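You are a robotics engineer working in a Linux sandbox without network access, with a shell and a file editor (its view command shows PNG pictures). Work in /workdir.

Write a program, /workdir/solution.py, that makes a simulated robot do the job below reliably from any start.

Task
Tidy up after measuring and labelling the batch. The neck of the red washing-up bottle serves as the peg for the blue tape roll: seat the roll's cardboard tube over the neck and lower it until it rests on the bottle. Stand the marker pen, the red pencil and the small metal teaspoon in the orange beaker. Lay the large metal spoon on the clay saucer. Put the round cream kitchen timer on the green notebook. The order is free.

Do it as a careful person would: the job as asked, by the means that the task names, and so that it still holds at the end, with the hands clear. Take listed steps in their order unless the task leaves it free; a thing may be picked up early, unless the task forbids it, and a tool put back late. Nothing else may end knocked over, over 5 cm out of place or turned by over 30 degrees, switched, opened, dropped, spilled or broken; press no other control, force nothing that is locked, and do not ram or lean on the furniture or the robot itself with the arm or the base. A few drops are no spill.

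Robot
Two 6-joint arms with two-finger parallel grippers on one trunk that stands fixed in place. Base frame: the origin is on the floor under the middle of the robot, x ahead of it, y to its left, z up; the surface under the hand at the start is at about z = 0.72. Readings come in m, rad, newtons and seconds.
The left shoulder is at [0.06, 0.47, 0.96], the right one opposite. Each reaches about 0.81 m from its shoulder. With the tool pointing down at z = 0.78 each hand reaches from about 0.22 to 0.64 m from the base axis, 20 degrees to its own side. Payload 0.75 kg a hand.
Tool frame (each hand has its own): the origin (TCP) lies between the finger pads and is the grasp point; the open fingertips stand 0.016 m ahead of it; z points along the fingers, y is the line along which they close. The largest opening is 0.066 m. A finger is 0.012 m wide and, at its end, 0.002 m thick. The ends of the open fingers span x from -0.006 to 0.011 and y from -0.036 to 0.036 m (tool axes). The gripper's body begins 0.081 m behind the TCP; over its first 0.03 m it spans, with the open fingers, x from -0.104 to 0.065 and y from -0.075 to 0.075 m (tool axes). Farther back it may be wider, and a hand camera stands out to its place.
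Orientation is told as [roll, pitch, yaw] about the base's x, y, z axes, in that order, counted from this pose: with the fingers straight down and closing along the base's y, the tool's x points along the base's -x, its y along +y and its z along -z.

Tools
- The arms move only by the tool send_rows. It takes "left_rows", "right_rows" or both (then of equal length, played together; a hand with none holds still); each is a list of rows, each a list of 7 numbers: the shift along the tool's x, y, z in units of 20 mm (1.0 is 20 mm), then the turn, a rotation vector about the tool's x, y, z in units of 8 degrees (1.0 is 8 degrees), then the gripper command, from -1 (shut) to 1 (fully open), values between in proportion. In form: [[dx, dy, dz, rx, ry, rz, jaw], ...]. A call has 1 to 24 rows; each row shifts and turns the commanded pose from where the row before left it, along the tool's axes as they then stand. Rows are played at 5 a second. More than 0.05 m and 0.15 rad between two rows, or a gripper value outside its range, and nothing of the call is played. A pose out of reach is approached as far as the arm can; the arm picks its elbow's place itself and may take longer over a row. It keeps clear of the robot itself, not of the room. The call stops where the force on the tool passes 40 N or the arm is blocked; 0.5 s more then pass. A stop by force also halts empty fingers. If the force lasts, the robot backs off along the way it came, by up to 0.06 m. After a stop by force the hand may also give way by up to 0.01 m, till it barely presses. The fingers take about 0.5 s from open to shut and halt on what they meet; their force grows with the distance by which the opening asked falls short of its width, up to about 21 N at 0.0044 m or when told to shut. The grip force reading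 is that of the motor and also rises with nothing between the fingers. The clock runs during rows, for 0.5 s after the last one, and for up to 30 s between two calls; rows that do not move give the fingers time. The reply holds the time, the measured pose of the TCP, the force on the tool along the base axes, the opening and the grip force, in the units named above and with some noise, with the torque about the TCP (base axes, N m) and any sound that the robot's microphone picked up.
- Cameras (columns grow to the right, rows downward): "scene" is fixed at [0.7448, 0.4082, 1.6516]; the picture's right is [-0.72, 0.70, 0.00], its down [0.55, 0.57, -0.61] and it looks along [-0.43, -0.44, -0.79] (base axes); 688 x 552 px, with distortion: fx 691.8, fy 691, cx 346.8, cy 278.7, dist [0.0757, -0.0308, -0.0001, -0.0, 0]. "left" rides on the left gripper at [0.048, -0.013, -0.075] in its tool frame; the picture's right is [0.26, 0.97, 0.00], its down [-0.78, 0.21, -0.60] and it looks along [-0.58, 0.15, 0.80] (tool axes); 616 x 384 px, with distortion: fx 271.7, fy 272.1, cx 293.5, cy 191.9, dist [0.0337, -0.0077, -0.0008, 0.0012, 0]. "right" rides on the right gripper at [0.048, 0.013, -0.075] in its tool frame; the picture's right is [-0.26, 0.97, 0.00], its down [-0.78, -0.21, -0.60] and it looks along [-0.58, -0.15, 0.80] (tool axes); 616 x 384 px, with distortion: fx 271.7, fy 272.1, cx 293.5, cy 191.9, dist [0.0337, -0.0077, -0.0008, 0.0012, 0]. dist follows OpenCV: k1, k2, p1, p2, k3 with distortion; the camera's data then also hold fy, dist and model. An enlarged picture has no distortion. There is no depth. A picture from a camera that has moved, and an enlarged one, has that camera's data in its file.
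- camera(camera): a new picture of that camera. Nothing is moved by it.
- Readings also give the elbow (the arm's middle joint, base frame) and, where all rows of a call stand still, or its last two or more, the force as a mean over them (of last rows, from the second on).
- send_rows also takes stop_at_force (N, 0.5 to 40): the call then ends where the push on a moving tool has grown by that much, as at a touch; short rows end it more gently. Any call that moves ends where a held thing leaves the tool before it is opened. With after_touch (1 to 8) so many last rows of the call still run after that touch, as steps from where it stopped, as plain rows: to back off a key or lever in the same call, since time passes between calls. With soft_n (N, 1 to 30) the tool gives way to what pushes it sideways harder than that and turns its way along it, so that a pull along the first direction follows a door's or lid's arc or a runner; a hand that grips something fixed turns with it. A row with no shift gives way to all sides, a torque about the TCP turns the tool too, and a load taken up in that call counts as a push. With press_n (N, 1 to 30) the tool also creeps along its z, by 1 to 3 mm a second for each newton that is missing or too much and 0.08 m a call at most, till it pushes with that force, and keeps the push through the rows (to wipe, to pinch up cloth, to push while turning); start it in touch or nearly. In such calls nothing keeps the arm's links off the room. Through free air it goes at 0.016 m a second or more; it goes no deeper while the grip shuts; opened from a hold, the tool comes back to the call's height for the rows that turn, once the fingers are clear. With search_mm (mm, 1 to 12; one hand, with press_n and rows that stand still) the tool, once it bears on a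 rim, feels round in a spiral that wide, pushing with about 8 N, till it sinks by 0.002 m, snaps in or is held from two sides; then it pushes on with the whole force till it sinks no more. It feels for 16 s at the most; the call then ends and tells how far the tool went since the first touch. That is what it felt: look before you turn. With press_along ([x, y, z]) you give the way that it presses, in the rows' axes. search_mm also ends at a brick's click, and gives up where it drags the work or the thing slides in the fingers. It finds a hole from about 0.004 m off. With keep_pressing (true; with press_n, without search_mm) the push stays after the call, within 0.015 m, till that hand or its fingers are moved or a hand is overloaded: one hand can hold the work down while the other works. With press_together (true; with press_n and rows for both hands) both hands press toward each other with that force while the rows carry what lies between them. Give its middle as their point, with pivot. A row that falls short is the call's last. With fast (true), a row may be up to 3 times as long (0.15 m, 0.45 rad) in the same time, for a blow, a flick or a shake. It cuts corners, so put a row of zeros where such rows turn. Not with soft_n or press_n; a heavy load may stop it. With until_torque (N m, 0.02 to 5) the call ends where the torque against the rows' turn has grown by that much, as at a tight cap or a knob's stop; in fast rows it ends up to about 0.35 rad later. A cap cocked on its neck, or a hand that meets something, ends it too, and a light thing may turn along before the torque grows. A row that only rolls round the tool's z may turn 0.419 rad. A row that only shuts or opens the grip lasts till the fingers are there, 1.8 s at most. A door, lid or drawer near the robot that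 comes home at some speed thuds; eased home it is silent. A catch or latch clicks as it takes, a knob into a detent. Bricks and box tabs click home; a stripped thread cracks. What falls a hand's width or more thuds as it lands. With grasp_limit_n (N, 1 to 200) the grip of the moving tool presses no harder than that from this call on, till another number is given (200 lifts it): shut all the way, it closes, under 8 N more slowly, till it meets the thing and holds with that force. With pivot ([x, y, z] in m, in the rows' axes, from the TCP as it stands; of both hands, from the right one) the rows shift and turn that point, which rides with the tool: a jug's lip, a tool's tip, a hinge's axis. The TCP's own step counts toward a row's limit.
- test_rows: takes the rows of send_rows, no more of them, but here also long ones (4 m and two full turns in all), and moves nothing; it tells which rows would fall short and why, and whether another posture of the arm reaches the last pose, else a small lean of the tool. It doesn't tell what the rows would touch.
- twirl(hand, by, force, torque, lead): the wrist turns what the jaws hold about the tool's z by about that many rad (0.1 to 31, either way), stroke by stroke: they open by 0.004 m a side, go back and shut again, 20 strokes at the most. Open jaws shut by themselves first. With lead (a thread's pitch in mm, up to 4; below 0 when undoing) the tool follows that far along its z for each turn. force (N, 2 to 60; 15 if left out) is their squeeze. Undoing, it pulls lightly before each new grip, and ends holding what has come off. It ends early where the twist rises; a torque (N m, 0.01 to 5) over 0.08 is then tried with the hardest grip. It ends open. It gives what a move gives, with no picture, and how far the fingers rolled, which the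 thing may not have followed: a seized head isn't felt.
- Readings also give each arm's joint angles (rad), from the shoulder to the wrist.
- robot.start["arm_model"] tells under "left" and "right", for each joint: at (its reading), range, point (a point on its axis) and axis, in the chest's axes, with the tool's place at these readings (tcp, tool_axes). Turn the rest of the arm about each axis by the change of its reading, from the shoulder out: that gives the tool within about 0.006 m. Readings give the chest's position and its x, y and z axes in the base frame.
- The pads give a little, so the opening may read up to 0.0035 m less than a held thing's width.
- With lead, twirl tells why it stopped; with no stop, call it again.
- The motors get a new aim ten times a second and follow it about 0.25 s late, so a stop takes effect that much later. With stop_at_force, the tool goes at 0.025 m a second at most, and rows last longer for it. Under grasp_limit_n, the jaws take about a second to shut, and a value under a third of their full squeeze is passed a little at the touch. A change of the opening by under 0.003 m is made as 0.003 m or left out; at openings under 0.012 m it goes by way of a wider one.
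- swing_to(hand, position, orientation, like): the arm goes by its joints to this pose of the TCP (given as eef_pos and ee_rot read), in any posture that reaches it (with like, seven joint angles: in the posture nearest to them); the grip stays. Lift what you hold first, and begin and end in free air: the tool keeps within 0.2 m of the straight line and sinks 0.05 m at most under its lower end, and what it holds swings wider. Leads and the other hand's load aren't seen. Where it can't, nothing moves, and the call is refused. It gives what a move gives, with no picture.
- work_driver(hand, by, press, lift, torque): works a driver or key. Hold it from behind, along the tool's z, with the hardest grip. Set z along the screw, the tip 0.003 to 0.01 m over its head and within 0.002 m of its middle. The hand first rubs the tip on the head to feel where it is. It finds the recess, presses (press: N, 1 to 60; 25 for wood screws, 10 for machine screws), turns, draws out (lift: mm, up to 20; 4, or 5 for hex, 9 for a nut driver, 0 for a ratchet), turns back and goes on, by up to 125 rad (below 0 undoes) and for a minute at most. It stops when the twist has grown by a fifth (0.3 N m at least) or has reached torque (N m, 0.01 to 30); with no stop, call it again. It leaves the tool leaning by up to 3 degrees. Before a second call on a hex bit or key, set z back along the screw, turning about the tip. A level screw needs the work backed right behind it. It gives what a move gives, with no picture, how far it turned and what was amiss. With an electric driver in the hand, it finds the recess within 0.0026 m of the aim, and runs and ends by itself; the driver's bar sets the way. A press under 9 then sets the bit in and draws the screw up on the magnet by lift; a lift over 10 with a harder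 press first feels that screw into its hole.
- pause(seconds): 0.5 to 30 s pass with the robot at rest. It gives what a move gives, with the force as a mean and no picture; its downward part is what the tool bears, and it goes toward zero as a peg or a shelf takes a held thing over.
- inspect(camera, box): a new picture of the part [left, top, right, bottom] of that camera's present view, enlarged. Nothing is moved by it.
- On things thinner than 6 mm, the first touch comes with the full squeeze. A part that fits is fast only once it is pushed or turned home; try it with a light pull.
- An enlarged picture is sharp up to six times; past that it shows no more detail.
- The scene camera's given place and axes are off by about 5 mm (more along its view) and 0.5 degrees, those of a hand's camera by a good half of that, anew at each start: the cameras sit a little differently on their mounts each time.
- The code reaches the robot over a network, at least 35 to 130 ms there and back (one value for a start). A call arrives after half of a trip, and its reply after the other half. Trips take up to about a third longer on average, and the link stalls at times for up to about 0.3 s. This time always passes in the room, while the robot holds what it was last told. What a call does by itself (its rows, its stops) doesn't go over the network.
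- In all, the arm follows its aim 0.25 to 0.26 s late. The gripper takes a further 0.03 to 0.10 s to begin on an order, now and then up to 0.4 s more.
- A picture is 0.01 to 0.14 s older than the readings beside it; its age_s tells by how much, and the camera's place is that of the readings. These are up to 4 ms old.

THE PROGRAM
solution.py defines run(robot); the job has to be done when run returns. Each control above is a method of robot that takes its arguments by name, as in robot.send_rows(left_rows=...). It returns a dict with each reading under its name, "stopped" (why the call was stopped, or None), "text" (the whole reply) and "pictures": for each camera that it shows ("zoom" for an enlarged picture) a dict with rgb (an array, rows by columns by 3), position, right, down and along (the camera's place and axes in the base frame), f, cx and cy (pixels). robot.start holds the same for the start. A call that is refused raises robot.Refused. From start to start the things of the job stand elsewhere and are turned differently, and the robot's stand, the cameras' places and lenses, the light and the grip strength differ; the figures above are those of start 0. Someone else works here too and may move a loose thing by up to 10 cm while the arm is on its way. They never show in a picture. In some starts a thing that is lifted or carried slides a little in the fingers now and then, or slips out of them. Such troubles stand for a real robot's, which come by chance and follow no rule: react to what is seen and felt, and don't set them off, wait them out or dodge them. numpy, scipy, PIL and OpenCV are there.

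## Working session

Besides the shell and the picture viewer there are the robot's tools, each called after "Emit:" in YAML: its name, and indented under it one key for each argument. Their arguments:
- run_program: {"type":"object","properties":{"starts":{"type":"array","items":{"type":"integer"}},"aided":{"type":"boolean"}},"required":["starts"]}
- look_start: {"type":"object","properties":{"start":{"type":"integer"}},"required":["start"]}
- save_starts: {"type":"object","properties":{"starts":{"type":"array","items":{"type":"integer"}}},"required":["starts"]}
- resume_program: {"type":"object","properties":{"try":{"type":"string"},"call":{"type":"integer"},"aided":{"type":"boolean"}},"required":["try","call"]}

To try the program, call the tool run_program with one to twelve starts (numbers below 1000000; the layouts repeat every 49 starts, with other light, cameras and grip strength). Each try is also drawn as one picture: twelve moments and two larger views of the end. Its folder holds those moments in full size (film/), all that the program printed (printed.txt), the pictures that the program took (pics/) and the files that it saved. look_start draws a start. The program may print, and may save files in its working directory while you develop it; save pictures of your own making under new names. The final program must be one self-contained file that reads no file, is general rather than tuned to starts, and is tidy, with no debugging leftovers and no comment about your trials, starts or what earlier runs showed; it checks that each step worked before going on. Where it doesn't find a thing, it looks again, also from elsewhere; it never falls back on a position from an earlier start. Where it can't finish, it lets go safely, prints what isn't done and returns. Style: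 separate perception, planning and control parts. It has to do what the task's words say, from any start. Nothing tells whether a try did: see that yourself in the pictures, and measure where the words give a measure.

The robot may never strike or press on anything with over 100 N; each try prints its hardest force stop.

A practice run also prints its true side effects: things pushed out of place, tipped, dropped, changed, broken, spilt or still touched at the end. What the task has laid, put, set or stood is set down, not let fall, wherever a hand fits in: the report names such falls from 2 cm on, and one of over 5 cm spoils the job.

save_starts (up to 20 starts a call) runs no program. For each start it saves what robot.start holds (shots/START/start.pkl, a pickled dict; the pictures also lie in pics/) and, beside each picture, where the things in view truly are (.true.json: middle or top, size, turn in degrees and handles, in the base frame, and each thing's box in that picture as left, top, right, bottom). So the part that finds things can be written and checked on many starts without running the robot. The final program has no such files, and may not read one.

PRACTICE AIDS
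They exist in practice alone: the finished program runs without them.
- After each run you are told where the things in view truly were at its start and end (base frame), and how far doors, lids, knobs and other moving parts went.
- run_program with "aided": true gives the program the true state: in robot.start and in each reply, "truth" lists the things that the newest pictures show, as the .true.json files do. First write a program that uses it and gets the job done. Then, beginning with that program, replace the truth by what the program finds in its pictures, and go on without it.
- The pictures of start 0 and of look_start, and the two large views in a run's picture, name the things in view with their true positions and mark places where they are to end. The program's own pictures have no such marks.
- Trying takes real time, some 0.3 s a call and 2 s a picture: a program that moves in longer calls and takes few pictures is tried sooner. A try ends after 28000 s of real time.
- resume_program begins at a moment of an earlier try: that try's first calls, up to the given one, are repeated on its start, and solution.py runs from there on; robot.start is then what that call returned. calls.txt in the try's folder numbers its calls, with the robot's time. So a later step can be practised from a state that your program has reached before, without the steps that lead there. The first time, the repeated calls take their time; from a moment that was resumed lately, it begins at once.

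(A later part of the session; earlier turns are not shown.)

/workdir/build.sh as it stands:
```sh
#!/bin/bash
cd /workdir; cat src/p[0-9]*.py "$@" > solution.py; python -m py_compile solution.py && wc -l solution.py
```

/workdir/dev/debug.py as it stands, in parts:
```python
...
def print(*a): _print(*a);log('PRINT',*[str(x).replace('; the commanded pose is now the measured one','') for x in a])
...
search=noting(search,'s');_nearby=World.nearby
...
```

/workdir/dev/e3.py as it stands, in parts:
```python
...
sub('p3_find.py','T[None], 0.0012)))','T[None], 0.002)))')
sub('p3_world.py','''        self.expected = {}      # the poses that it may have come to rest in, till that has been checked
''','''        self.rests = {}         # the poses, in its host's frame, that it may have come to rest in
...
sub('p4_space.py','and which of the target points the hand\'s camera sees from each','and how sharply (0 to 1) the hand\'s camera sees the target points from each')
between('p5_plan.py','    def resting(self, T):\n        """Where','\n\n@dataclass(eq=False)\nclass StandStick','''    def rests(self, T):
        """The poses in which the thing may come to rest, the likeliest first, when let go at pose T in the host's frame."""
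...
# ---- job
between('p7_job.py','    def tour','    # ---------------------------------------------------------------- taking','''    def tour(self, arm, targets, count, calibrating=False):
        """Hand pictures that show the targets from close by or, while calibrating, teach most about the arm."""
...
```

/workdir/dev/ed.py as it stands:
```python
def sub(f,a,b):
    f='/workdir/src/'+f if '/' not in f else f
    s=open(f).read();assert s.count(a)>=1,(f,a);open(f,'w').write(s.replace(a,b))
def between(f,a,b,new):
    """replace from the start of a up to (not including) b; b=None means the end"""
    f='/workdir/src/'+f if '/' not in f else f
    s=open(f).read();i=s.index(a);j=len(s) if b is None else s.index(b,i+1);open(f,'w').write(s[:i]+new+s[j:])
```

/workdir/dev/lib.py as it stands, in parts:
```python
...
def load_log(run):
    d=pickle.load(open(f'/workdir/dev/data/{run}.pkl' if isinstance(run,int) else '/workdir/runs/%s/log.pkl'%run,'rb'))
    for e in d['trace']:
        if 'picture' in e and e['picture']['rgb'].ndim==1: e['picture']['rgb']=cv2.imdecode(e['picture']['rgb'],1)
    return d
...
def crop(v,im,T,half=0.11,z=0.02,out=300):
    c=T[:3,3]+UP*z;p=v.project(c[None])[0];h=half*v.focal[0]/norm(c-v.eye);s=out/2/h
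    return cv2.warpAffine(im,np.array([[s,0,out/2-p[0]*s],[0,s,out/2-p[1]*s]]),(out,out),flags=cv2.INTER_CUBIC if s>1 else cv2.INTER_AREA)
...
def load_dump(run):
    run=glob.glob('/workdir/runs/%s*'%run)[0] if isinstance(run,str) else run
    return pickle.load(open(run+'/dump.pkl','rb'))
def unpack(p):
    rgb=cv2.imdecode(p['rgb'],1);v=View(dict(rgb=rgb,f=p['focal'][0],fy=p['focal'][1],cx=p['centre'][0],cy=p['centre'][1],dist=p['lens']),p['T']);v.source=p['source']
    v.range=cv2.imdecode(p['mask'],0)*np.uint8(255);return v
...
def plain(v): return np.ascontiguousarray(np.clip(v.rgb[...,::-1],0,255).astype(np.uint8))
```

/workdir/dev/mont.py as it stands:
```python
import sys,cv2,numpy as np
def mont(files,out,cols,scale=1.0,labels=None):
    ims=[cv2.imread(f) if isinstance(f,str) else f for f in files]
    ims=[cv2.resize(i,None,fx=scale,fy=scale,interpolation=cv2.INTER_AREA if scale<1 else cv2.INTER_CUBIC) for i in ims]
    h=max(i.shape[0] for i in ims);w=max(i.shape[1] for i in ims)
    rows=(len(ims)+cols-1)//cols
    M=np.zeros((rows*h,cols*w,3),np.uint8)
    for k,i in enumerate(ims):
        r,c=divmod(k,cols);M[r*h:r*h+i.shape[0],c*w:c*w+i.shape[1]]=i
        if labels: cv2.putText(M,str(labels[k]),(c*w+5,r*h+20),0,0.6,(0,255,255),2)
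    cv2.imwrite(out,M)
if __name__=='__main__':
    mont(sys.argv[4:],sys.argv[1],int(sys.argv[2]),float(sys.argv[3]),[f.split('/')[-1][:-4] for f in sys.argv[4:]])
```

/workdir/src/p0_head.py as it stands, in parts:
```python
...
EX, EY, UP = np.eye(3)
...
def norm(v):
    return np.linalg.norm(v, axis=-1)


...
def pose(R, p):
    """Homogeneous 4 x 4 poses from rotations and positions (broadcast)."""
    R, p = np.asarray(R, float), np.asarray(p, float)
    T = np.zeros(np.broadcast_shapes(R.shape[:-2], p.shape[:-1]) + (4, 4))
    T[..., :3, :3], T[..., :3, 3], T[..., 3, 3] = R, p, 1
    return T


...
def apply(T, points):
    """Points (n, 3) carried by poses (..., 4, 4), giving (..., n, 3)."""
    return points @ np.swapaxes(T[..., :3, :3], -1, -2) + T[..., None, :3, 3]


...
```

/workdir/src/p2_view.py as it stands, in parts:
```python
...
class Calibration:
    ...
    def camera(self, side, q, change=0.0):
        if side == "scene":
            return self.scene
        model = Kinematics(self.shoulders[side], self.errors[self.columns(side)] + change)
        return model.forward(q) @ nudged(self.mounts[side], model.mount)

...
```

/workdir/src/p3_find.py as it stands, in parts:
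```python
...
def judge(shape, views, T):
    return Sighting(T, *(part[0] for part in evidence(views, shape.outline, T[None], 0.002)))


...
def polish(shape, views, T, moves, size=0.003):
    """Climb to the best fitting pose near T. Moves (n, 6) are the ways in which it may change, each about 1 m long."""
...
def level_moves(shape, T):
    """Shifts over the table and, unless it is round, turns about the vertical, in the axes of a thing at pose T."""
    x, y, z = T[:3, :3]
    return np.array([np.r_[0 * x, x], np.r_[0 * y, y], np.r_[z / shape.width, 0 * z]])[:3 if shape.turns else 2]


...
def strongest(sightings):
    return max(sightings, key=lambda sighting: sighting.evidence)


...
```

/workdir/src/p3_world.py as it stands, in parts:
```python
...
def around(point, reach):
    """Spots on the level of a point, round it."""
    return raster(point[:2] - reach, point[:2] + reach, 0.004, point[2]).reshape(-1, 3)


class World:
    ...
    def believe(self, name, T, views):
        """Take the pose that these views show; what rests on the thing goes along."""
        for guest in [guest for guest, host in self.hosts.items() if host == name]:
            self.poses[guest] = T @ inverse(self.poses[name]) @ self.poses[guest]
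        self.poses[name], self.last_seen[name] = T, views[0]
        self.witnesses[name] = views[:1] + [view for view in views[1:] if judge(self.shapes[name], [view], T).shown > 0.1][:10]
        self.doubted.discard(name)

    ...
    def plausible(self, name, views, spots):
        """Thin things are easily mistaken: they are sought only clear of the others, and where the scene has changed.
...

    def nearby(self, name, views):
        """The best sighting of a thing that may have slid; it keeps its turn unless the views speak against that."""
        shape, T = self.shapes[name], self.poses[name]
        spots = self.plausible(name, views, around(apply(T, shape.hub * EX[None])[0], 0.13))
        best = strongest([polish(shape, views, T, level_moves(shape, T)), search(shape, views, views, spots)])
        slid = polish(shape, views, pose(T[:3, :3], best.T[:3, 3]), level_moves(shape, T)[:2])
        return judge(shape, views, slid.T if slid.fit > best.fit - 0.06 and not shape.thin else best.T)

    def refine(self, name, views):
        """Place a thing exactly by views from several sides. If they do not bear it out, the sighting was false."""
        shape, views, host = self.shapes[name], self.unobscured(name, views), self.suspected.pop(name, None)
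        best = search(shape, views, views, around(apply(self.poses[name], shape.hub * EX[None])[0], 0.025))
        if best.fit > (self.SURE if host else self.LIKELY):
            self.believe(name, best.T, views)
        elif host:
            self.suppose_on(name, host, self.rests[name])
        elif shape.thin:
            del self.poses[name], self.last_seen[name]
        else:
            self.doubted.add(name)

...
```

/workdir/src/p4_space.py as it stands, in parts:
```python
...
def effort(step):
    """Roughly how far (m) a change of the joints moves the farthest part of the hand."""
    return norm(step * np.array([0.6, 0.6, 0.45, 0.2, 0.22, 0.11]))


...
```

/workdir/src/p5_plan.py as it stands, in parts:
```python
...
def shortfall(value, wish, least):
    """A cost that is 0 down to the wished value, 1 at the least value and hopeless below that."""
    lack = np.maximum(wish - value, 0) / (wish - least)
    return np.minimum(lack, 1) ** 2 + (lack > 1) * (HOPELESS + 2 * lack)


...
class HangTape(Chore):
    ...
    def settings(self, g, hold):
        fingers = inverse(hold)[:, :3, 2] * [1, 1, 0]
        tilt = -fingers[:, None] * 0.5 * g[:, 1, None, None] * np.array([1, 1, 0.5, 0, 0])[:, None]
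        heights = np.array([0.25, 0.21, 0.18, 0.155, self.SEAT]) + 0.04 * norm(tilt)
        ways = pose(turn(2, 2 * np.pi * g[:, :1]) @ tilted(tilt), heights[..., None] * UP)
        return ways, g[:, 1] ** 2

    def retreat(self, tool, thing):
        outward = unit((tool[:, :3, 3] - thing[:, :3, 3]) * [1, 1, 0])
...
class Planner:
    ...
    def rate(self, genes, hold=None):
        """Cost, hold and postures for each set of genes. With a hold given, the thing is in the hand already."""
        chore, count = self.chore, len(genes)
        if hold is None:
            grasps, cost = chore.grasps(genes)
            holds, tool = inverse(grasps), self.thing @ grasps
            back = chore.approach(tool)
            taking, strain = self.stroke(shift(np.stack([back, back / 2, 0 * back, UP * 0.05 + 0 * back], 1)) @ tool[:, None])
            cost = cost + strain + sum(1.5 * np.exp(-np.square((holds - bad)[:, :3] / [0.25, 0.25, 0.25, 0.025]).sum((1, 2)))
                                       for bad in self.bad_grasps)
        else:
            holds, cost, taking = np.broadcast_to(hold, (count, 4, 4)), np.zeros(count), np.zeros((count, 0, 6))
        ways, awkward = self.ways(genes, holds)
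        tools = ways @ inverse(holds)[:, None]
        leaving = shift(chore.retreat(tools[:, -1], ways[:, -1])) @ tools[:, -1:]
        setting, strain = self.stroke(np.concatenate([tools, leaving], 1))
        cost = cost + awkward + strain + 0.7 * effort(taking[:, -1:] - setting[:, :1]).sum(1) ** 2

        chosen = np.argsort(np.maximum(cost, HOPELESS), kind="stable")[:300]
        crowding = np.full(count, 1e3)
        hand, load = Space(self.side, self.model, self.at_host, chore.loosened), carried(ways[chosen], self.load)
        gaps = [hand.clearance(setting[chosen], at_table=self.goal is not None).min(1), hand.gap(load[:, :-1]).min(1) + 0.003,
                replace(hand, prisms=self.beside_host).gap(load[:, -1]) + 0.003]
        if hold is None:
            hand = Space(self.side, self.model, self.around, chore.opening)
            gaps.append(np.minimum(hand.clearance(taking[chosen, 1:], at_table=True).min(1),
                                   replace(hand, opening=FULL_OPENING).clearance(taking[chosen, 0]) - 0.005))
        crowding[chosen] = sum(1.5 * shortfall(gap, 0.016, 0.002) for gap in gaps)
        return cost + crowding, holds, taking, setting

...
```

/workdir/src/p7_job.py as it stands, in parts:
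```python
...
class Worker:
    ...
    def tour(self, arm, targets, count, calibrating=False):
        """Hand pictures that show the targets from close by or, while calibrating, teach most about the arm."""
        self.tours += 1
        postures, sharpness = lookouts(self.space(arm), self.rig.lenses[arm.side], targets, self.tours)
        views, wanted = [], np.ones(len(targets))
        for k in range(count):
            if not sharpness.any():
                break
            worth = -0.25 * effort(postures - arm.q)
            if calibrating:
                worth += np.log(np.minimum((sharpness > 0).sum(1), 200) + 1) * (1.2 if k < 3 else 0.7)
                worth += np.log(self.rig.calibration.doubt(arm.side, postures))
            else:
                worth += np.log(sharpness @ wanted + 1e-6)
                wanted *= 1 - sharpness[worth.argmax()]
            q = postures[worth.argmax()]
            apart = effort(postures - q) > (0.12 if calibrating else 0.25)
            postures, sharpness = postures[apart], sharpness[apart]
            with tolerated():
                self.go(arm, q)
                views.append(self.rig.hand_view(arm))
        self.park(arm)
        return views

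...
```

View /workdir/dev/m.png

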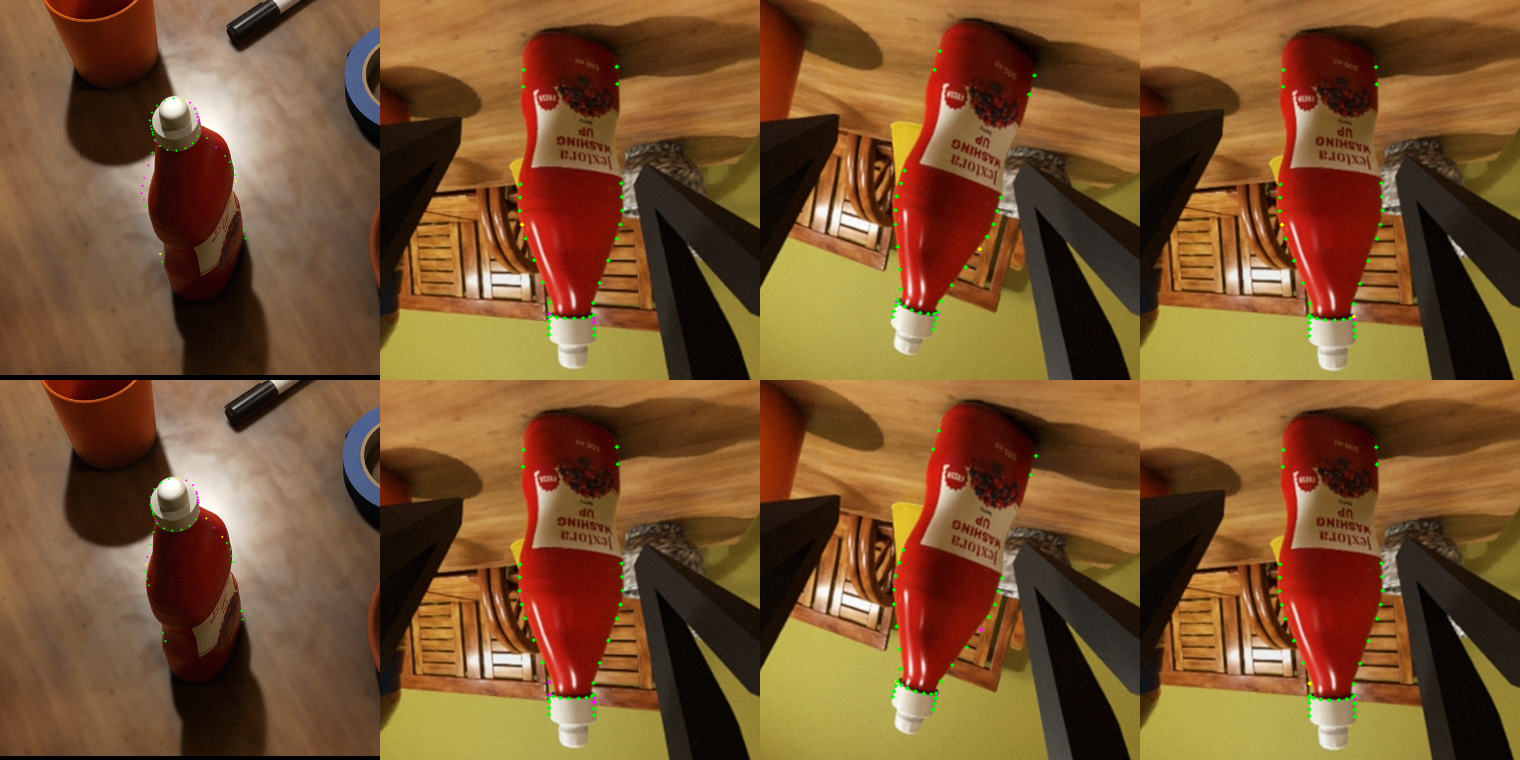

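```bash
cd /workdir/dev && python - <<'E'
from ed import *
between('p3_world.py','    def nearby','    def refine','''    def nearby(self, name, views):
        """The best sighting of a thing that may have slid."""
        shape, T = self.shapes[name], self.poses[name]
        spots = self.plausible(name, views, around(apply(T, shape.hub * EX[None])[0], 0.13))
        best = strongest([polish(shape, views, T, level_moves(shape, T)), search(shape, views, views, spots)])
        return self.unturned(name, views, best)

    def unturned(self, name, views, sighting):
        """A bulky thing keeps its turn, unless the views speak against that."""
        shape, T = self.shapes[name], self.poses[name]
        slid = polish(shape, views, pose(T[:3, :3], sighting.T[:3, 3]), level_moves(shape, T)[:2])
        return judge(shape, views, slid.T if slid.fit > sighting.fit - 0.06 and not shape.thin else sighting.T)

''')
sub('p3_world.py','''            self.believe(name, best.T, views)
        elif host:''','''            self.believe(name, self.unturned(name, views, best).T, views)
        elif host:''')
sub('p7_job.py','''            q = postures[worth.argmax()]
            apart = effort(postures - q) > (0.12 if calibrating else 0.25)
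''','''            q, eyes = postures[worth.argmax()], self.rig.calibration.camera(arm.side, postures)[:, :3, 3]
            apart = (effort(postures - q) if calibrating else norm(eyes - eyes[worth.argmax()])) > 0.12
''')
sub('p5_plan.py','''        heights = np.array([0.25, 0.21, 0.18, 0.155, self.SEAT]) + 0.04 * norm(tilt)
''','''        heights = np.array([0.25, 0.21, 0.18, 0.155, self.SEAT]) + 0.04 * norm(tilt) + 0.008 * g[:, 2:3]
''')
sub('p5_plan.py','return ways, g[:, 1] ** 2\n\n    def retreat','return ways, g[:, 1] ** 2 + g[:, 2] ** 2\n\n    def retreat')
sub('p5_plan.py','''shortfall(gap, 0.016, 0.002) for gap in gaps)''','''shortfall(gap, 0.016, 0.002 if hold is None else -0.002) for gap in gaps)''')
sub('p5_plan.py','''With a hold given, the thing is in the hand already."""''','''With a hold given, the thing is in the hand already,
        and less room will do."""''')
E
cd .. && ./build.sh dev/debug.py; grep -E "spoon|PRINT" runs/019_start7/log.txt | cut -c1-170 | head -30
```

```text
2182 solution.py
 283 PLAN spoon  left 1.2 [0.16 0.41 1.  ]
 295   #13 track spoon here 0.17/1.6 other 0.73 by 100 at 242,138,0 yaw -67 moved 0.0 DOUBT true 263,237,9 yaw -75.0 tilt 17
 301   #14 track spoon here 0.17/1.6 other 0.74 by 99 at 242,138,0 yaw -67 moved 0.0 DOUBT true 263,237,9 yaw -75.0 tilt 17
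 301 PRINT the spoon is not where it was
 319   #15 track spoon here 0.16/1.0 other 0.89 by 101 at 265,236,0 yaw -74 moved 100.6  true 263,237,9 yaw -75.0 tilt 17
 351   #16 refine spoon s 0.80/3.5 at 264,237,0 yaw -77 moved 3.7  
 352 PLAN spoon  left 0.5 [0.35 0.4  0.23]
 377 PLAN spoon  left 1.6 [0.69 0.21 0.  ]
 418   #22 confirm spoon 0.79 at 371,295,15 yaw -56 moved 6.6  true 371,293,27 yaw -56.0 tilt 19
 420 PLAN teaspoon  right 1.5 [0.61 0.12 0.34]
 428   #23 track teaspoon here 0.90/0.7 other 0.90 by 2 at 389,-205,0 yaw 169 moved 0.1  
 437   #24 track teaspoon here 0.88/0.7 other 0.92 by 2 at 388,-205,0 yaw 169 moved 0.5  
 445 PRINT the right arm was stopped: stopped in row 6 (right hand): the held thing left the tool
 460   #25 track teaspoon here 0.67/1.0 other 0.88 by 7 at 391,-211,0 yaw 167 moved 6.8  true 392,-210,7 yaw 166.0 tilt 13
 487   #26 refine teaspoon s 0.71/3.5 at 393,-210,0 yaw 167 moved 1.8  
 489 PLAN teaspoon  right 0.6 [0.74 0.33 0.26]
 498   #27 track teaspoon here 0.81/0.9 other 0.86 by 2 at 392,-210,0 yaw 167 moved 1.4  
 509   #28 track teaspoon here 0.82/0.9 other 0.85 by 1 at 392,-210,0 yaw 167 moved 0.3  
```

Emit:
run_program:
  starts: [9,10,11,13,14]
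  aided: true

```text
start 9: the program ran to its end; ended at 688 s after 499 calls; force stops 2, the hardest at 46 N; side effects: none; picture: runs/020_start9/film.png
truly, at the start (base frame, m): kitchen timer middle [0.518, -0.261, 0.737], turned 57.0 degrees; notebook middle [0.329, -0.341, 0.726], turned 84.0 degrees; spoon middle [0.261, 0.268, 0.729], turned -92.0 degrees; plant saucer middle [0.468, 0.358, 0.734], turned -101.0 degrees; marker pen middle [0.366, 0.063, 0.729], turned 2.0 degrees; orange beaker middle [0.644, 0.067, 0.778], turned 40.0 degrees; pencil middle [0.366, -0.077, 0.724], turned 28.0 degrees; teaspoon middle [0.262, -0.186, 0.727], turned -145.0 degrees; masking tape middle [0.428, 0.187, 0.732], turned 91.0 degrees; washing-up liquid middle [0.631, 0.211, 0.832], turned -74.0 degrees; dial middle [0.518, -0.261, 0.768], turned to 0.0 degrees (shut 0.0, open 355.0)
truly, at the end (base frame, m): kitchen timer middle [0.331, -0.335, 0.75], turned 6.0 degrees; notebook middle [0.329, -0.341, 0.726], turned 84.0 degrees; spoon middle [0.437, 0.382, 0.746], turned -41.0 degrees; plant saucer middle [0.468, 0.358, 0.734], turned -101.0 degrees; marker pen middle [0.655, 0.056, 0.79], turned -75.0 degrees; orange beaker middle [0.644, 0.066, 0.778], turned 40.0 degrees; teaspoon middle [0.625, 0.044, 0.791], turned 42.0 degrees; masking tape middle [0.628, 0.207, 0.858], turned 156.0 degrees; washing-up liquid middle [0.631, 0.211, 0.832], turned -74.0 degrees; dial middle [0.331, -0.335, 0.781], turned to 0.0 degrees (shut 0.0, open 355.0)
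truly, parts that move: dial turns from 0 (shut) to 355 (open) degrees: 0 at the start, 0 to 0 on the way, 0 at the end
the marker is not where it was
the right arm was stopped: stopped in row 1 (right hand): the force on the tool passed its limit at 40 N (the readings are from after the stop); the commanded pose is now the measured one
the right arm was stopped: stopped in row 1 (right hand): the force on the tool passed its limit at 46 N (the readings are from after the stop); the commanded pose is now the measured one
the right arm was stopped: stopped in row 7 (right hand): the held thing left the tool; the commanded pose is now the measured one

start 10: the program ran to its end; ended at 503 s after 344 calls; force stops 0; side effects: none; picture: runs/020_start10/film.png
truly, at the start (base frame, m): kitchen timer middle [0.505, -0.226, 0.737], turned -164.0 degrees; notebook middle [0.395, -0.409, 0.726], turned -91.0 degrees; spoon middle [0.243, 0.15, 0.729], turned 105.0 degrees; plant saucer middle [0.432, 0.208, 0.734], turned 88.0 degrees; marker pen middle [0.359, -0.058, 0.729], turned -5.0 degrees; orange beaker middle [0.616, -0.092, 0.778], turned -150.0 degrees; pencil middle [0.338, -0.123, 0.724], turned -164.0 degrees; teaspoon middle [0.345, -0.239, 0.727], turned -6.0 degrees; masking tape middle [0.384, 0.056, 0.732], turned -85.0 degrees; washing-up liquid middle [0.601, 0.129, 0.832], turned 7.0 degrees; dial middle [0.505, -0.226, 0.768], turned to 0.0 degrees (shut 0.0, open 355.0)
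truly, at the end (base frame, m): kitchen timer middle [0.396, -0.41, 0.75], turned 81.0 degrees; notebook middle [0.395, -0.409, 0.726], turned -91.0 degrees; spoon middle [0.413, 0.173, 0.746], turned 61.0 degrees; plant saucer middle [0.432, 0.208, 0.734], turned 88.0 degrees; orange beaker middle [0.617, -0.092, 0.778], turned -150.0 degrees; pencil middle [0.621, -0.088, 0.804], turned 150.0 degrees; teaspoon middle [0.632, -0.08, 0.79], turned -148.0 degrees; masking tape middle [0.6, 0.128, 0.859], turned -123.0 degrees; washing-up liquid middle [0.601, 0.129, 0.832], turned 7.0 degrees; dial middle [0.396, -0.41, 0.781], turned to 0.8 degrees (shut 0.0, open 355.0)
truly, parts that move: dial turns from 0 (shut) to 355 (open) degrees: 0 at the start, 0 to 0.8 on the way, 0.8 at the end
the timer is not where it was

start 11: the program ran to its end; ended at 449 s after 332 calls; force stops 0; side effects: none; picture: runs/020_start11/film.png
truly, at the start (base frame, m): kitchen timer middle [0.542, -0.121, 0.737], turned 146.0 degrees; notebook middle [0.384, -0.361, 0.726], turned 103.0 degrees; spoon middle [0.239, 0.16, 0.729], turned 80.0 degrees; plant saucer middle [0.398, 0.338, 0.734], turned -176.0 degrees; marker pen middle [0.36, 0.044, 0.729], turned -157.0 degrees; orange beaker middle [0.509, 0.033, 0.778], turned -6.0 degrees; pencil middle [0.28, -0.026, 0.724], turned 5.0 degrees; teaspoon middle [0.308, -0.104, 0.727], turned 173.0 degrees; masking tape middle [0.385, 0.169, 0.732], turned -156.0 degrees; washing-up liquid middle [0.568, 0.19, 0.832], turned -119.0 degrees; dial middle [0.542, -0.121, 0.768], turned to 0.0 degrees (shut 0.0, open 355.0)
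truly, at the end (base frame, m): kitchen timer middle [0.382, -0.356, 0.75], turned 45.0 degrees; notebook middle [0.384, -0.361, 0.726], turned 103.0 degrees; spoon middle [0.352, 0.352, 0.746], turned -1.0 degrees; plant saucer middle [0.398, 0.338, 0.734], turned -176.0 degrees; marker pen middle [0.515, 0.035, 0.786], turned 38.0 degrees; orange beaker middle [0.51, 0.033, 0.778], turned -6.0 degrees; pencil middle [0.532, 0.029, 0.802], turned 40.0 degrees; teaspoon middle [0.52, 0.05, 0.79], turned -143.0 degrees; masking tape middle [0.568, 0.19, 0.861], turned -174.0 degrees; washing-up liquid middle [0.568, 0.19, 0.833], turned -119.0 degrees; dial middle [0.382, -0.356, 0.781], turned to 0.0 degrees (shut 0.0, open 355.0)
truly, parts that move: dial turns from 0 (shut) to 355 (open) degrees: 0 at the start, 0 to 0 on the way, 0 at the end
the spoon is not where it was

start 13: the program ran to its end; ended at 502 s after 323 calls; force stops 0; side effects: none; picture: runs/020_start13/film.png
truly, at the start (base frame, m): kitchen timer middle [0.544, -0.348, 0.737], turned 122.0 degrees; notebook middle [0.303, -0.459, 0.726], turned -46.0 degrees; spoon middle [0.236, 0.01, 0.729], turned 77.0 degrees; plant saucer middle [0.498, 0.244, 0.734], turned -90.0 degrees; marker pen middle [0.354, -0.029, 0.729], turned -132.0 degrees; orange beaker middle [0.574, -0.105, 0.778], turned 163.0 degrees; pencil middle [0.38, -0.12, 0.724], turned 0.0 degrees; teaspoon middle [0.41, -0.193, 0.727], turned -141.0 degrees; masking tape middle [0.37, 0.1, 0.732], turned -90.0 degrees; washing-up liquid middle [0.565, 0.024, 0.832], turned 108.0 degrees; dial middle [0.544, -0.348, 0.768], turned to 0.0 degrees (shut 0.0, open 355.0); white bottle cap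 middle [0.731, -0.307, 1.099], turned -46.0 degrees
truly, at the end (base frame, m): kitchen timer middle [0.304, -0.46, 0.75], turned 40.0 degrees; notebook middle [0.303, -0.459, 0.726], turned -46.0 degrees; spoon middle [0.476, 0.276, 0.746], turned -59.0 degrees; plant saucer middle [0.498, 0.244, 0.734], turned -90.0 degrees; marker pen middle [0.577, -0.082, 0.791], turned 39.0 degrees; orange beaker middle [0.575, -0.104, 0.778], turned 163.0 degrees; pencil middle [0.583, -0.113, 0.799], turned 154.0 degrees; teaspoon middle [0.586, -0.103, 0.786], turned -138.0 degrees; masking tape middle [0.564, 0.026, 0.859], turned -4.0 degrees; washing-up liquid middle [0.565, 0.024, 0.832], turned 108.0 degrees; dial middle [0.304, -0.46, 0.781], turned to 0.0 degrees (shut 0.0, open 355.0)
truly, parts that move: dial turns from 0 (shut) to 355 (open) degrees: 0 at the start, 0 to 0 on the way, 0 at the end
no free way for the left arm

start 14: the program ran to its end; ended at 403 s after 317 calls; force stops 0; side effects: none; picture: runs/020_start14/film.png
truly, at the start (base frame, m): kitchen timer middle [0.563, -0.207, 0.737], turned -158.0 degrees; notebook middle [0.331, -0.39, 0.726], turned 90.0 degrees; spoon middle [0.286, 0.108, 0.729], turned -87.0 degrees; plant saucer middle [0.514, 0.29, 0.734], turned 135.0 degrees; marker pen middle [0.385, -0.012, 0.729], turned -2.0 degrees; orange beaker middle [0.593, -0.001, 0.778], turned -5.0 degrees; pencil middle [0.365, -0.078, 0.724], turned 12.0 degrees; teaspoon middle [0.433, -0.162, 0.727], turned -29.0 degrees; masking tape middle [0.383, 0.105, 0.732], turned -177.0 degrees; washing-up liquid middle [0.527, 0.099, 0.832], turned 9.0 degrees; dial middle [0.563, -0.207, 0.768],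 turned to 0.0 degrees (shut 0.0, open 355.0); white bottle cap middle [0.781, -0.257, 1.099], turned -46.0 degrees
truly, at the end (base frame, m): kitchen timer middle [0.334, -0.386, 0.75], turned -62.0 degrees; notebook middle [0.331, -0.39, 0.726], turned 90.0 degrees; spoon middle [0.47, 0.29, 0.746], turned 0.0 degrees; plant saucer middle [0.514, 0.29, 0.734], turned 135.0 degrees; marker pen middle [0.596, 0.0, 0.788], turned -136.0 degrees; orange beaker middle [0.594, 0.0, 0.778], turned -4.0 degrees; pencil middle [0.591, 0.006, 0.807], turned -4.0 degrees; teaspoon middle [0.606, 0.012, 0.789], turned -132.0 degrees; masking tape middle [0.526, 0.096, 0.86], turned 147.0 degrees; washing-up liquid middle [0.527, 0.099, 0.832], turned 9.0 degrees; dial middle [0.334, -0.386, 0.781], turned to 0.0 degrees (shut 0.0, open 355.0)
truly, parts that move: dial turns from 0 (shut) to 355 (open) degrees: 0 at the start, 0 to 0 on the way, 0 at the end
```

```bash
cd /workdir; sed -n '/PLAN teaspoon/,$p' runs/020_start9/log.txt | cut -c1-190; tail -12 runs/020_start10/log.txt | cut -c1-170; ls runs/020_start9/film; cat > dev/ends.py <<'E'
"""ends.py run... : crops of beaker, bottle, saucer and notebook from the last table view"""
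from lib import *
import sys
ims=[];lab=[]
for pat in sys.argv[1:]:
  for run in sorted(glob.glob('/workdir/runs/%s'%pat)):
    e=[e for e in load_dump(run) if e['held'] is None and e['views'][0]['source'][0]=='scene' and e['kind']!='hand'][-1];v=unpack(e['views'][0]);im=plain(v)
    im=np.uint8(255*(im/255)**0.75)
    for name,half,z in(('beaker',0.085,0.11),('bottle',0.095,0.14),('saucer',0.13,0.02),('notebook',0.13,0.02)):
        ims.append(crop(v,im,e['after'][name],half,z,190));lab.append(run.split('/')[-1].replace('_start',':') if name=='beaker' else '')
mont(ims,'/workdir/dev/m.png',8,1,lab)
E
cd dev; python ends.py '019_*' '020_*'
```

```text
 330 PLAN teaspoon  right 1.1 [0.76 0.51 0.06]
 347    shut call 204 w 8.1 tcp 314,-148,15
 348    take call 205 w 8.1 true 260,-188,52 yaw -145.0 tilt 0 
 357   #20 in hand 0.80 resid -0,-2,-1 tilt+0
 373    set_down call 221 w  true 625,44,71 yaw 44.0 tilt 109 thought 626,44,69
 386   #22 confirm teaspoon s 0.67/0.6 at 319,454,0 yaw -9 moved 521.3  true 625,44,71 yaw 44.0 tilt 109
 408   #23 refine teaspoon s 0.43/2.5 at 631,48,71 yaw 56 moved 521.3  true 625,44,71 yaw 44.0 tilt 109
 411 PLAN marker  left 0.9 [0.71 0.54 0.22]
 420   #24 track marker here 0.06/1.2 other 0.58 by 100 at 364,64,0 yaw 2 moved 0.0 DOUBT true 352,164,9 yaw 7.0 tilt 179
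 424   #25 track marker here 0.04/1.2 other 0.93 by 100 at 364,64,0 yaw 2 moved 0.0 DOUBT true 352,164,9 yaw 7.0 tilt 179
 424 PRINT the marker is not where it was
 437   #26 track marker here 0.01/0.5 other 0.94 by 100 at 350,163,0 yaw 8 moved 99.9  true 352,164,9 yaw 7.0 tilt 179
 467   #27 refine marker s 0.81/2.0 at 350,163,0 yaw 7 moved 0.8  
 470 PLAN marker  left 0.6 [0.73 0.57 0.24]
 487    shut call 296 w 18.9 tcp 407,170,21
 488    take call 297 w 18.9 true 350,167,53 yaw 6.0 tilt 180 
 498   #30 in hand 0.97 resid 3,-0,-1 tilt+9 -> shift -0,0,2 swing -0 resid 1,1,1 tilt+10
 513    set_down call 311 w  true 655,56,70 yaw -76.0 tilt 107 thought 651,59,66
 529 PLAN pencil  right 1.7 [0.63 0.55 0.11]
 546 PRINT the right arm was stopped: stopped in row 1 (right hand): the force on the tool passed its limit at 40 N (the readings are from after the stop)
 549    retake right moved -1,-1,-1
 560   #35 track pencil here -0.09/0.7 other 0.91 by 4 at 368,-80,0 yaw 28 moved 4.5  true 369,-80,4 yaw 28.0 tilt 0
 561   #35 confirm teaspoon s 0.63/0.5 at 666,169,0 yaw -49 moved 162.0  true 625,44,71 yaw 42.0 tilt 109
 589   #36 refine pencil s 0.86/2.1 at 367,-80,0 yaw 28 moved 0.2  
 591 PLAN pencil  right 1.4 [0.66 0.6  0.14]
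 610 PRINT the right arm was stopped: stopped in row 1 (right hand): the force on the tool passed its limit at 46 N (the readings are from after the stop)
 613    retake right moved -1,-0,-2
 626   #39 track pencil here 0.37/0.7 other 0.91 by 3 at 368,-80,0 yaw 28 moved 0.0  
 629 PLAN pencil  right 1.4 [0.6  0.58 0.15]
 652    shut call 409 w 6.8 tcp 315,-111,18
 655 PRINT the right arm was stopped: stopped in row 7 (right hand): the held thing left the tool
 657    retake right moved -0,-0,-1
 669   #42 track pencil here 0.68/0.7 other 0.91 by 7 at 361,-82,0 yaw 29 moved 6.9  true 363,-82,4 yaw 29.0 tilt 0
 698   #43 refine pencil s 0.87/2.3 at 361,-82,0 yaw 29 moved 0.5  
 700 PLAN pencil  right 1.6 [0.6  0.42 0.  ]
 722    shut call 457 w 6.8 tcp 300,-109,18
 725    take call 458 w 6.8 true 360,-82,45 yaw 28.0 tilt 2 
 738   #46 in hand 0.82 resid 1,0,-1 tilt+0
 759    set_down call 473 w  true 642,52,78 yaw 102.0 tilt 99 thought 630,43,83
 797   #49 refine teaspoon s 0.44/1.3 at 630,47,71 yaw 56 moved 162.5  true 625,44,71 yaw 42.0 tilt 109
 797 end, calls 499 MB 557
 486   #29 track beaker here 0.86/0.3 other 0.85 by 0 at 615,-94,0 yaw 0 moved 0.0  
 491    set_down call 279 w  true 623,-97,68 yaw -162.0 tilt 71 thought 625,-92,65
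 502   #30 confirm teaspoon s 0.62/0.6 at 633,485,0 yaw -13 moved 582.0  true 632,-80,70 yaw -148.0 tilt 72
 505 PLAN pencil  right 0.8 [0.36 0.48 0.31]
 523    shut call 306 w 6.1 tcp 395,-109,15
 525    take call 307 w 6.1 true 335,-126,49 yaw -164.0 tilt 3 
 532   #33 in hand 0.97 resid -1,-0,1 tilt-1 -> shift -2,0,1 swing 0 resid -2,-0,-1 tilt-0
 532   #33 track beaker here 0.85/0.3 other 0.85 by 0 at 615,-94,0 yaw 0 moved 0.1  
 539   #34 track beaker here 0.69/0.3 other 0.74 by 2 at 615,-94,0 yaw 0 moved 0.1  
 544    set_down call 318 w  true 621,-88,84 yaw 150.0 tilt 76 thought 634,-90,80
 586   #36 refine teaspoon s 0.32/2.3 at 637,-82,69 yaw -152 moved 581.8  true 632,-80,70 yaw -148.0 tilt 72
 586 end, calls 344 MB 474
00_0s.png
01_30s.png
02_62s.png
03_92s.png
04_117s.png
05_156s.png
06_217s.png
07_274s.png
08_359s.png
09_446s.png
10_557s.png
11_688s.pngTraceback (most recent call last):
  File "/workdir/dev/ends.py", line 7, in <module>
    e=[e for e in load_dump(run) if e['held'] is None and e['views'][0]['source'][0]=='scene' and e['kind']!='hand'][-1];v=unpack(e['views'][0]);im=plain(v)
                  ~~~~~~~~~^^^^^
  File "/workdir/dev/lib.py", line 59, in load_dump
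    run=glob.glob('/workdir/runs/%s*'%run)[0] if isinstance(run,str) else run
        ~~~~~~~~~~~~~~~~~~~~~~~~~~~~~~~~~~^^^
IndexError: list index out of range
```

View /workdir/dev/m.png

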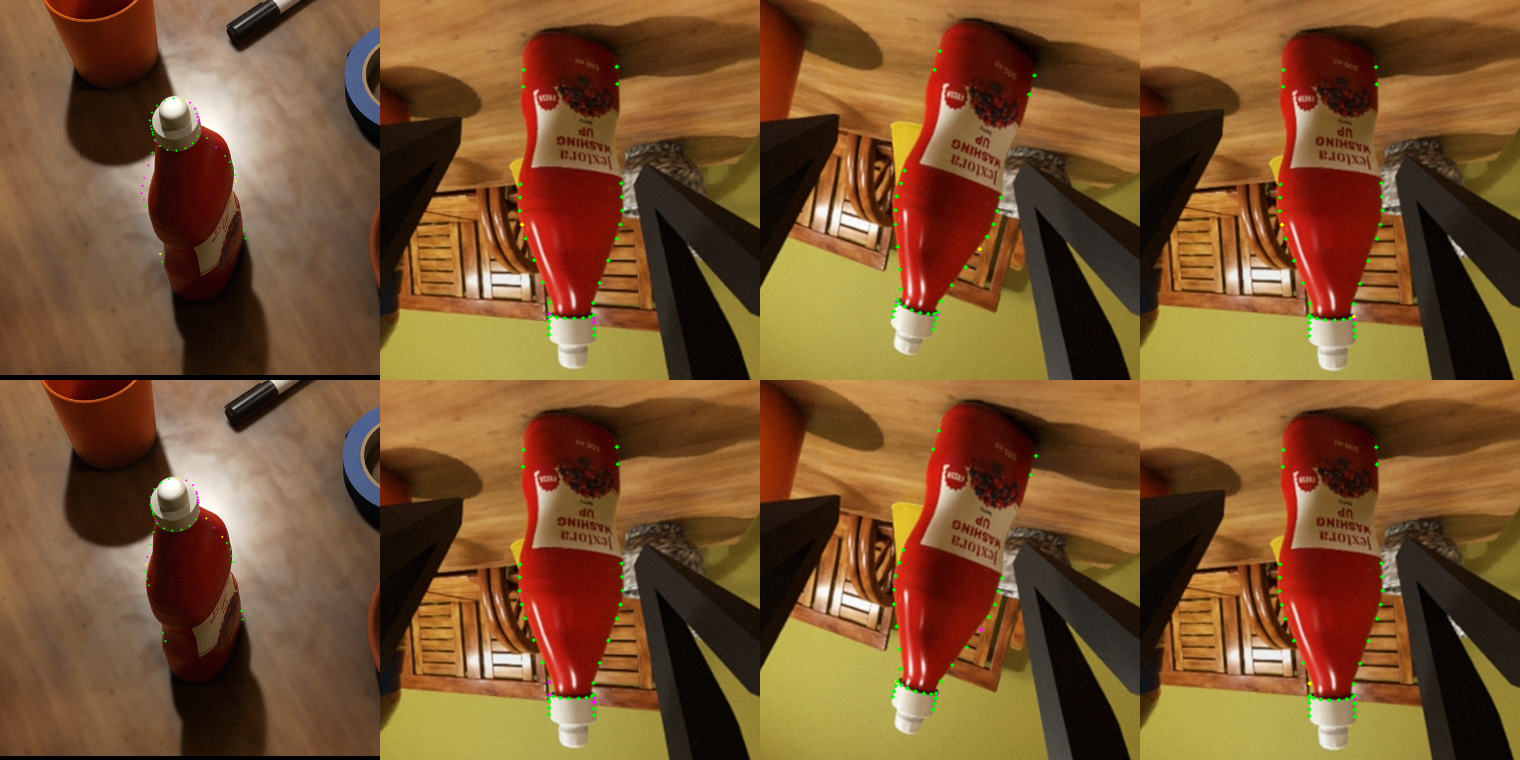

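```bash
cd /workdir/dev && sed -i "s/load_dump(run) if/load_dump(run.split('\/')[-1]+'\/') if/" ends.py && sed -i "s|run=glob.glob('/workdir/runs/%s\*'%run)\[0\] if isinstance(run,str) else run|run='/workdir/runs/'+run|" lib.py && python ends.py '019_*' '020_*' && sed -n '352,372p' ../runs/020_start9/calls.txt | tr '\n' ';'; head -c 600 ../runs/020_start9/printed.txt
```

```text
352 507.5 s camera;353 513.6 s send_rows;354 515.0 s send_rows;355 515.0 s inspect;356 515.1 s inspect;357 515.1 s inspect;358 515.2 s inspect;359 515.2 s inspect;360 515.3 s inspect;361 515.4 s inspect;362 515.4 s inspect;363 523.7 s send_rows;364 523.8 s camera;365 524.6 s inspect;366 525.9 s send_rows;367 527.6 s send_rows;368 528.4 s send_rows;369 528.5 s camera;370 529.2 s inspect;371 530.8 s send_rows;372 531.6 s send_rows;the marker is not where it was
the right arm was stopped: stopped in row 1 (right hand): the force on the tool passed its limit at 40 N (the readings are from after the stop); the commanded pose is now the measured one
the right arm was stopped: stopped in row 1 (right hand): the force on the tool passed its limit at 46 N (the readings are from after the stop); the commanded pose is now the measured one
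the right arm was stopped: stopped in row 7 (right hand): the held thing left the tool; the commanded pose is now the measured one
```

View /workdir/dev/m.png

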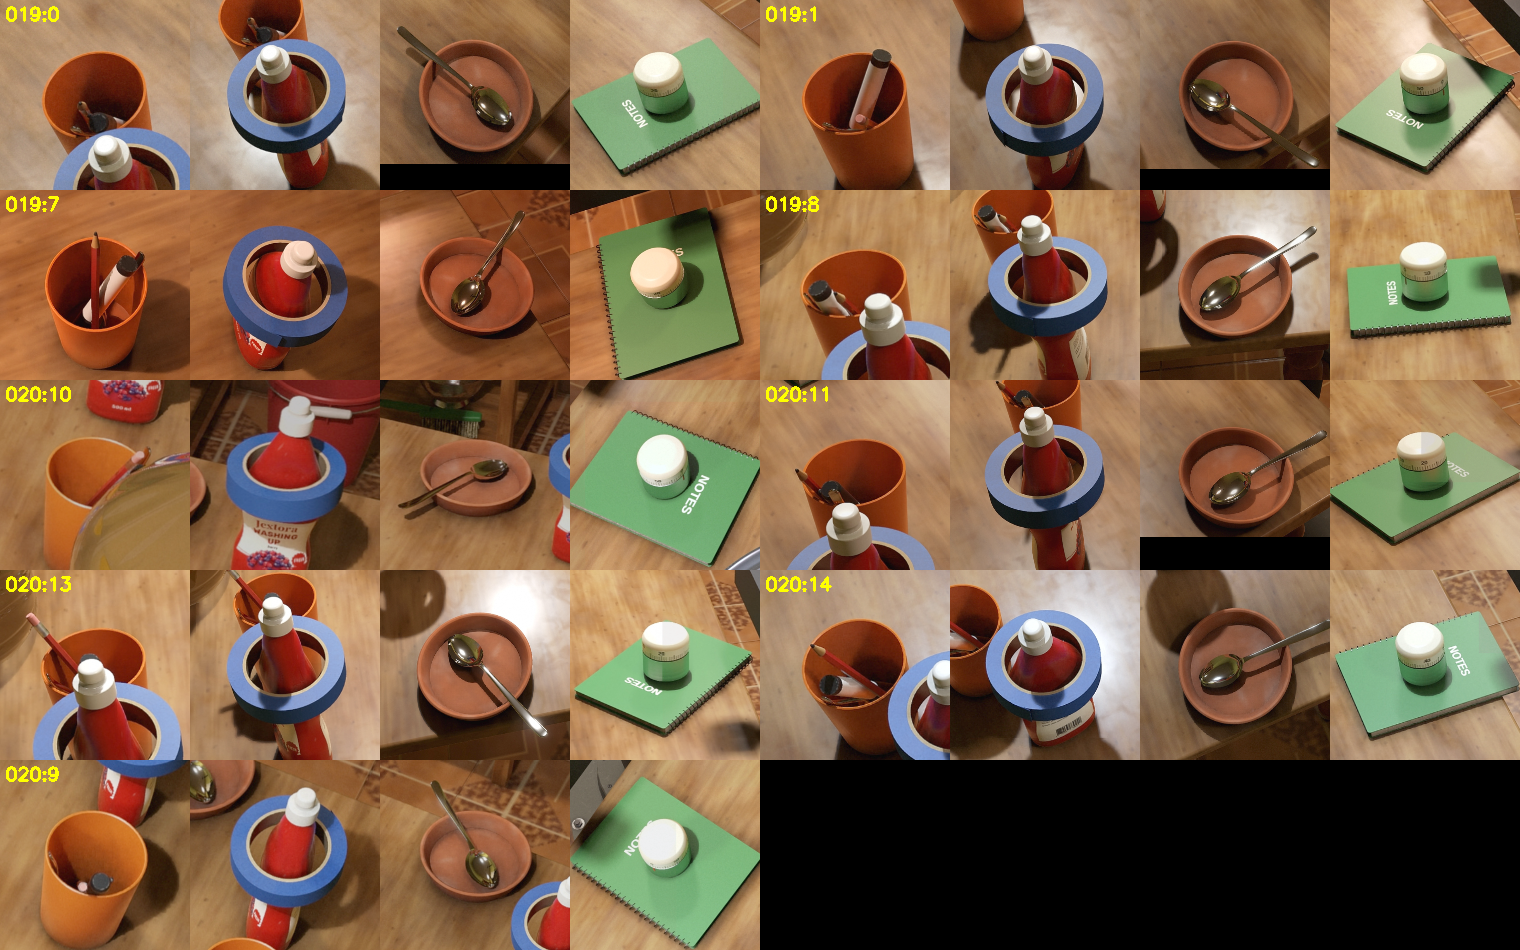

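```bash
cd /workdir && sed -n '322,346p' runs/020_start9/calls.txt | tr '\n' ';'; ls runs/020_start9/pics | sed -n '150,200p' | grep json | tr '\n' ' '; cat runs/020_start9/pics/$(ls runs/020_start9/pics | grep right.json | tail -1) | head -c 900
```

```text
322 465.1 s inspect;323 475.4 s send_rows;324 475.4 s camera;325 476.2 s inspect;326 477.5 s send_rows;327 479.1 s send_rows;328 479.1 s camera;329 479.8 s inspect;330 481.3 s send_rows;331 482.5 s send_rows;332 483.7 s send_rows;333 484.5 s send_rows;334 486.1 s send_rows;335 487.8 s send_rows;336 488.6 s swing_to;337 493.8 s send_rows;338 495.4 s send_rows;339 495.4 s inspect;340 495.5 s inspect;341 495.6 s inspect;342 495.6 s inspect;343 495.7 s inspect;344 495.8 s inspect;345 495.8 s inspect;346 495.9 s inspect;201_left.json 202_zoom.json 210_zoom.json 211_zoom.json 212_zoom.json 213_zoom.json 214_zoom.json 215_zoom.json 216_zoom.json 217_zoom.json 221_right.json 222_zoom.json 228_right.json 229_zoom.json 238_right.json 239_zoom.json 248_right.json 249_zoom.json 257_zoom.json 258_zoom.json 259_zoom.json 260_zoom.json 261_zoom.json 262_zoom.json 263_zoom.json {"position": [0.5938, -0.0453, 0.9557], "right": [0.6022, -0.6705, -0.4335], "down": [-0.7341, -0.2515, -0.6307], "along": [0.3139, 0.698, -0.6437], "f": 271.7, "cx": 293.5, "cy": 191.9, "fy": 272.1, "dist": [0.0337, -0.0077, -0.0008, 0.0012, 0], "model": "radial", "age_s": 0.047}
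```

```bash
cd /workdir && cat > solution.py <<'E'
import numpy as np
from scipy.spatial.transform import Rotation
def run(robot):
    r=robot.start
    def show(tag,r): print(tag,r['right_eef_pos'],r['right_contact_force'],r['right_gripper_width'],r['stopped'])
    show('start',r);print(r['right_joint angles'],r['right_ee_rot'])
    R=Rotation.from_euler('xyz',r['right_ee_rot']).as_matrix()@np.diag([-1.,1,-1])
    jaw=2*0.024/0.066-1
    show('still',robot.send_rows(right_rows=[[0]*6+[jaw]]*2))
    for k in range(12):
        r=robot.send_rows(right_rows=[list(R.T@[0,0,0.002]/0.02)+[0,0,0,jaw]]+[[0]*6+[jaw]]*2);show('up %d'%(2*k+2),r)
    for k in range(14):
        r=robot.send_rows(right_rows=[list(R.T@[0,0,-0.002]/0.02)+[0,0,0,jaw]]+[[0]*6+[jaw]]*2);show('down %d'%(2*k+2),r)
        if r['stopped']: break
E
```

```text
(no output)
```

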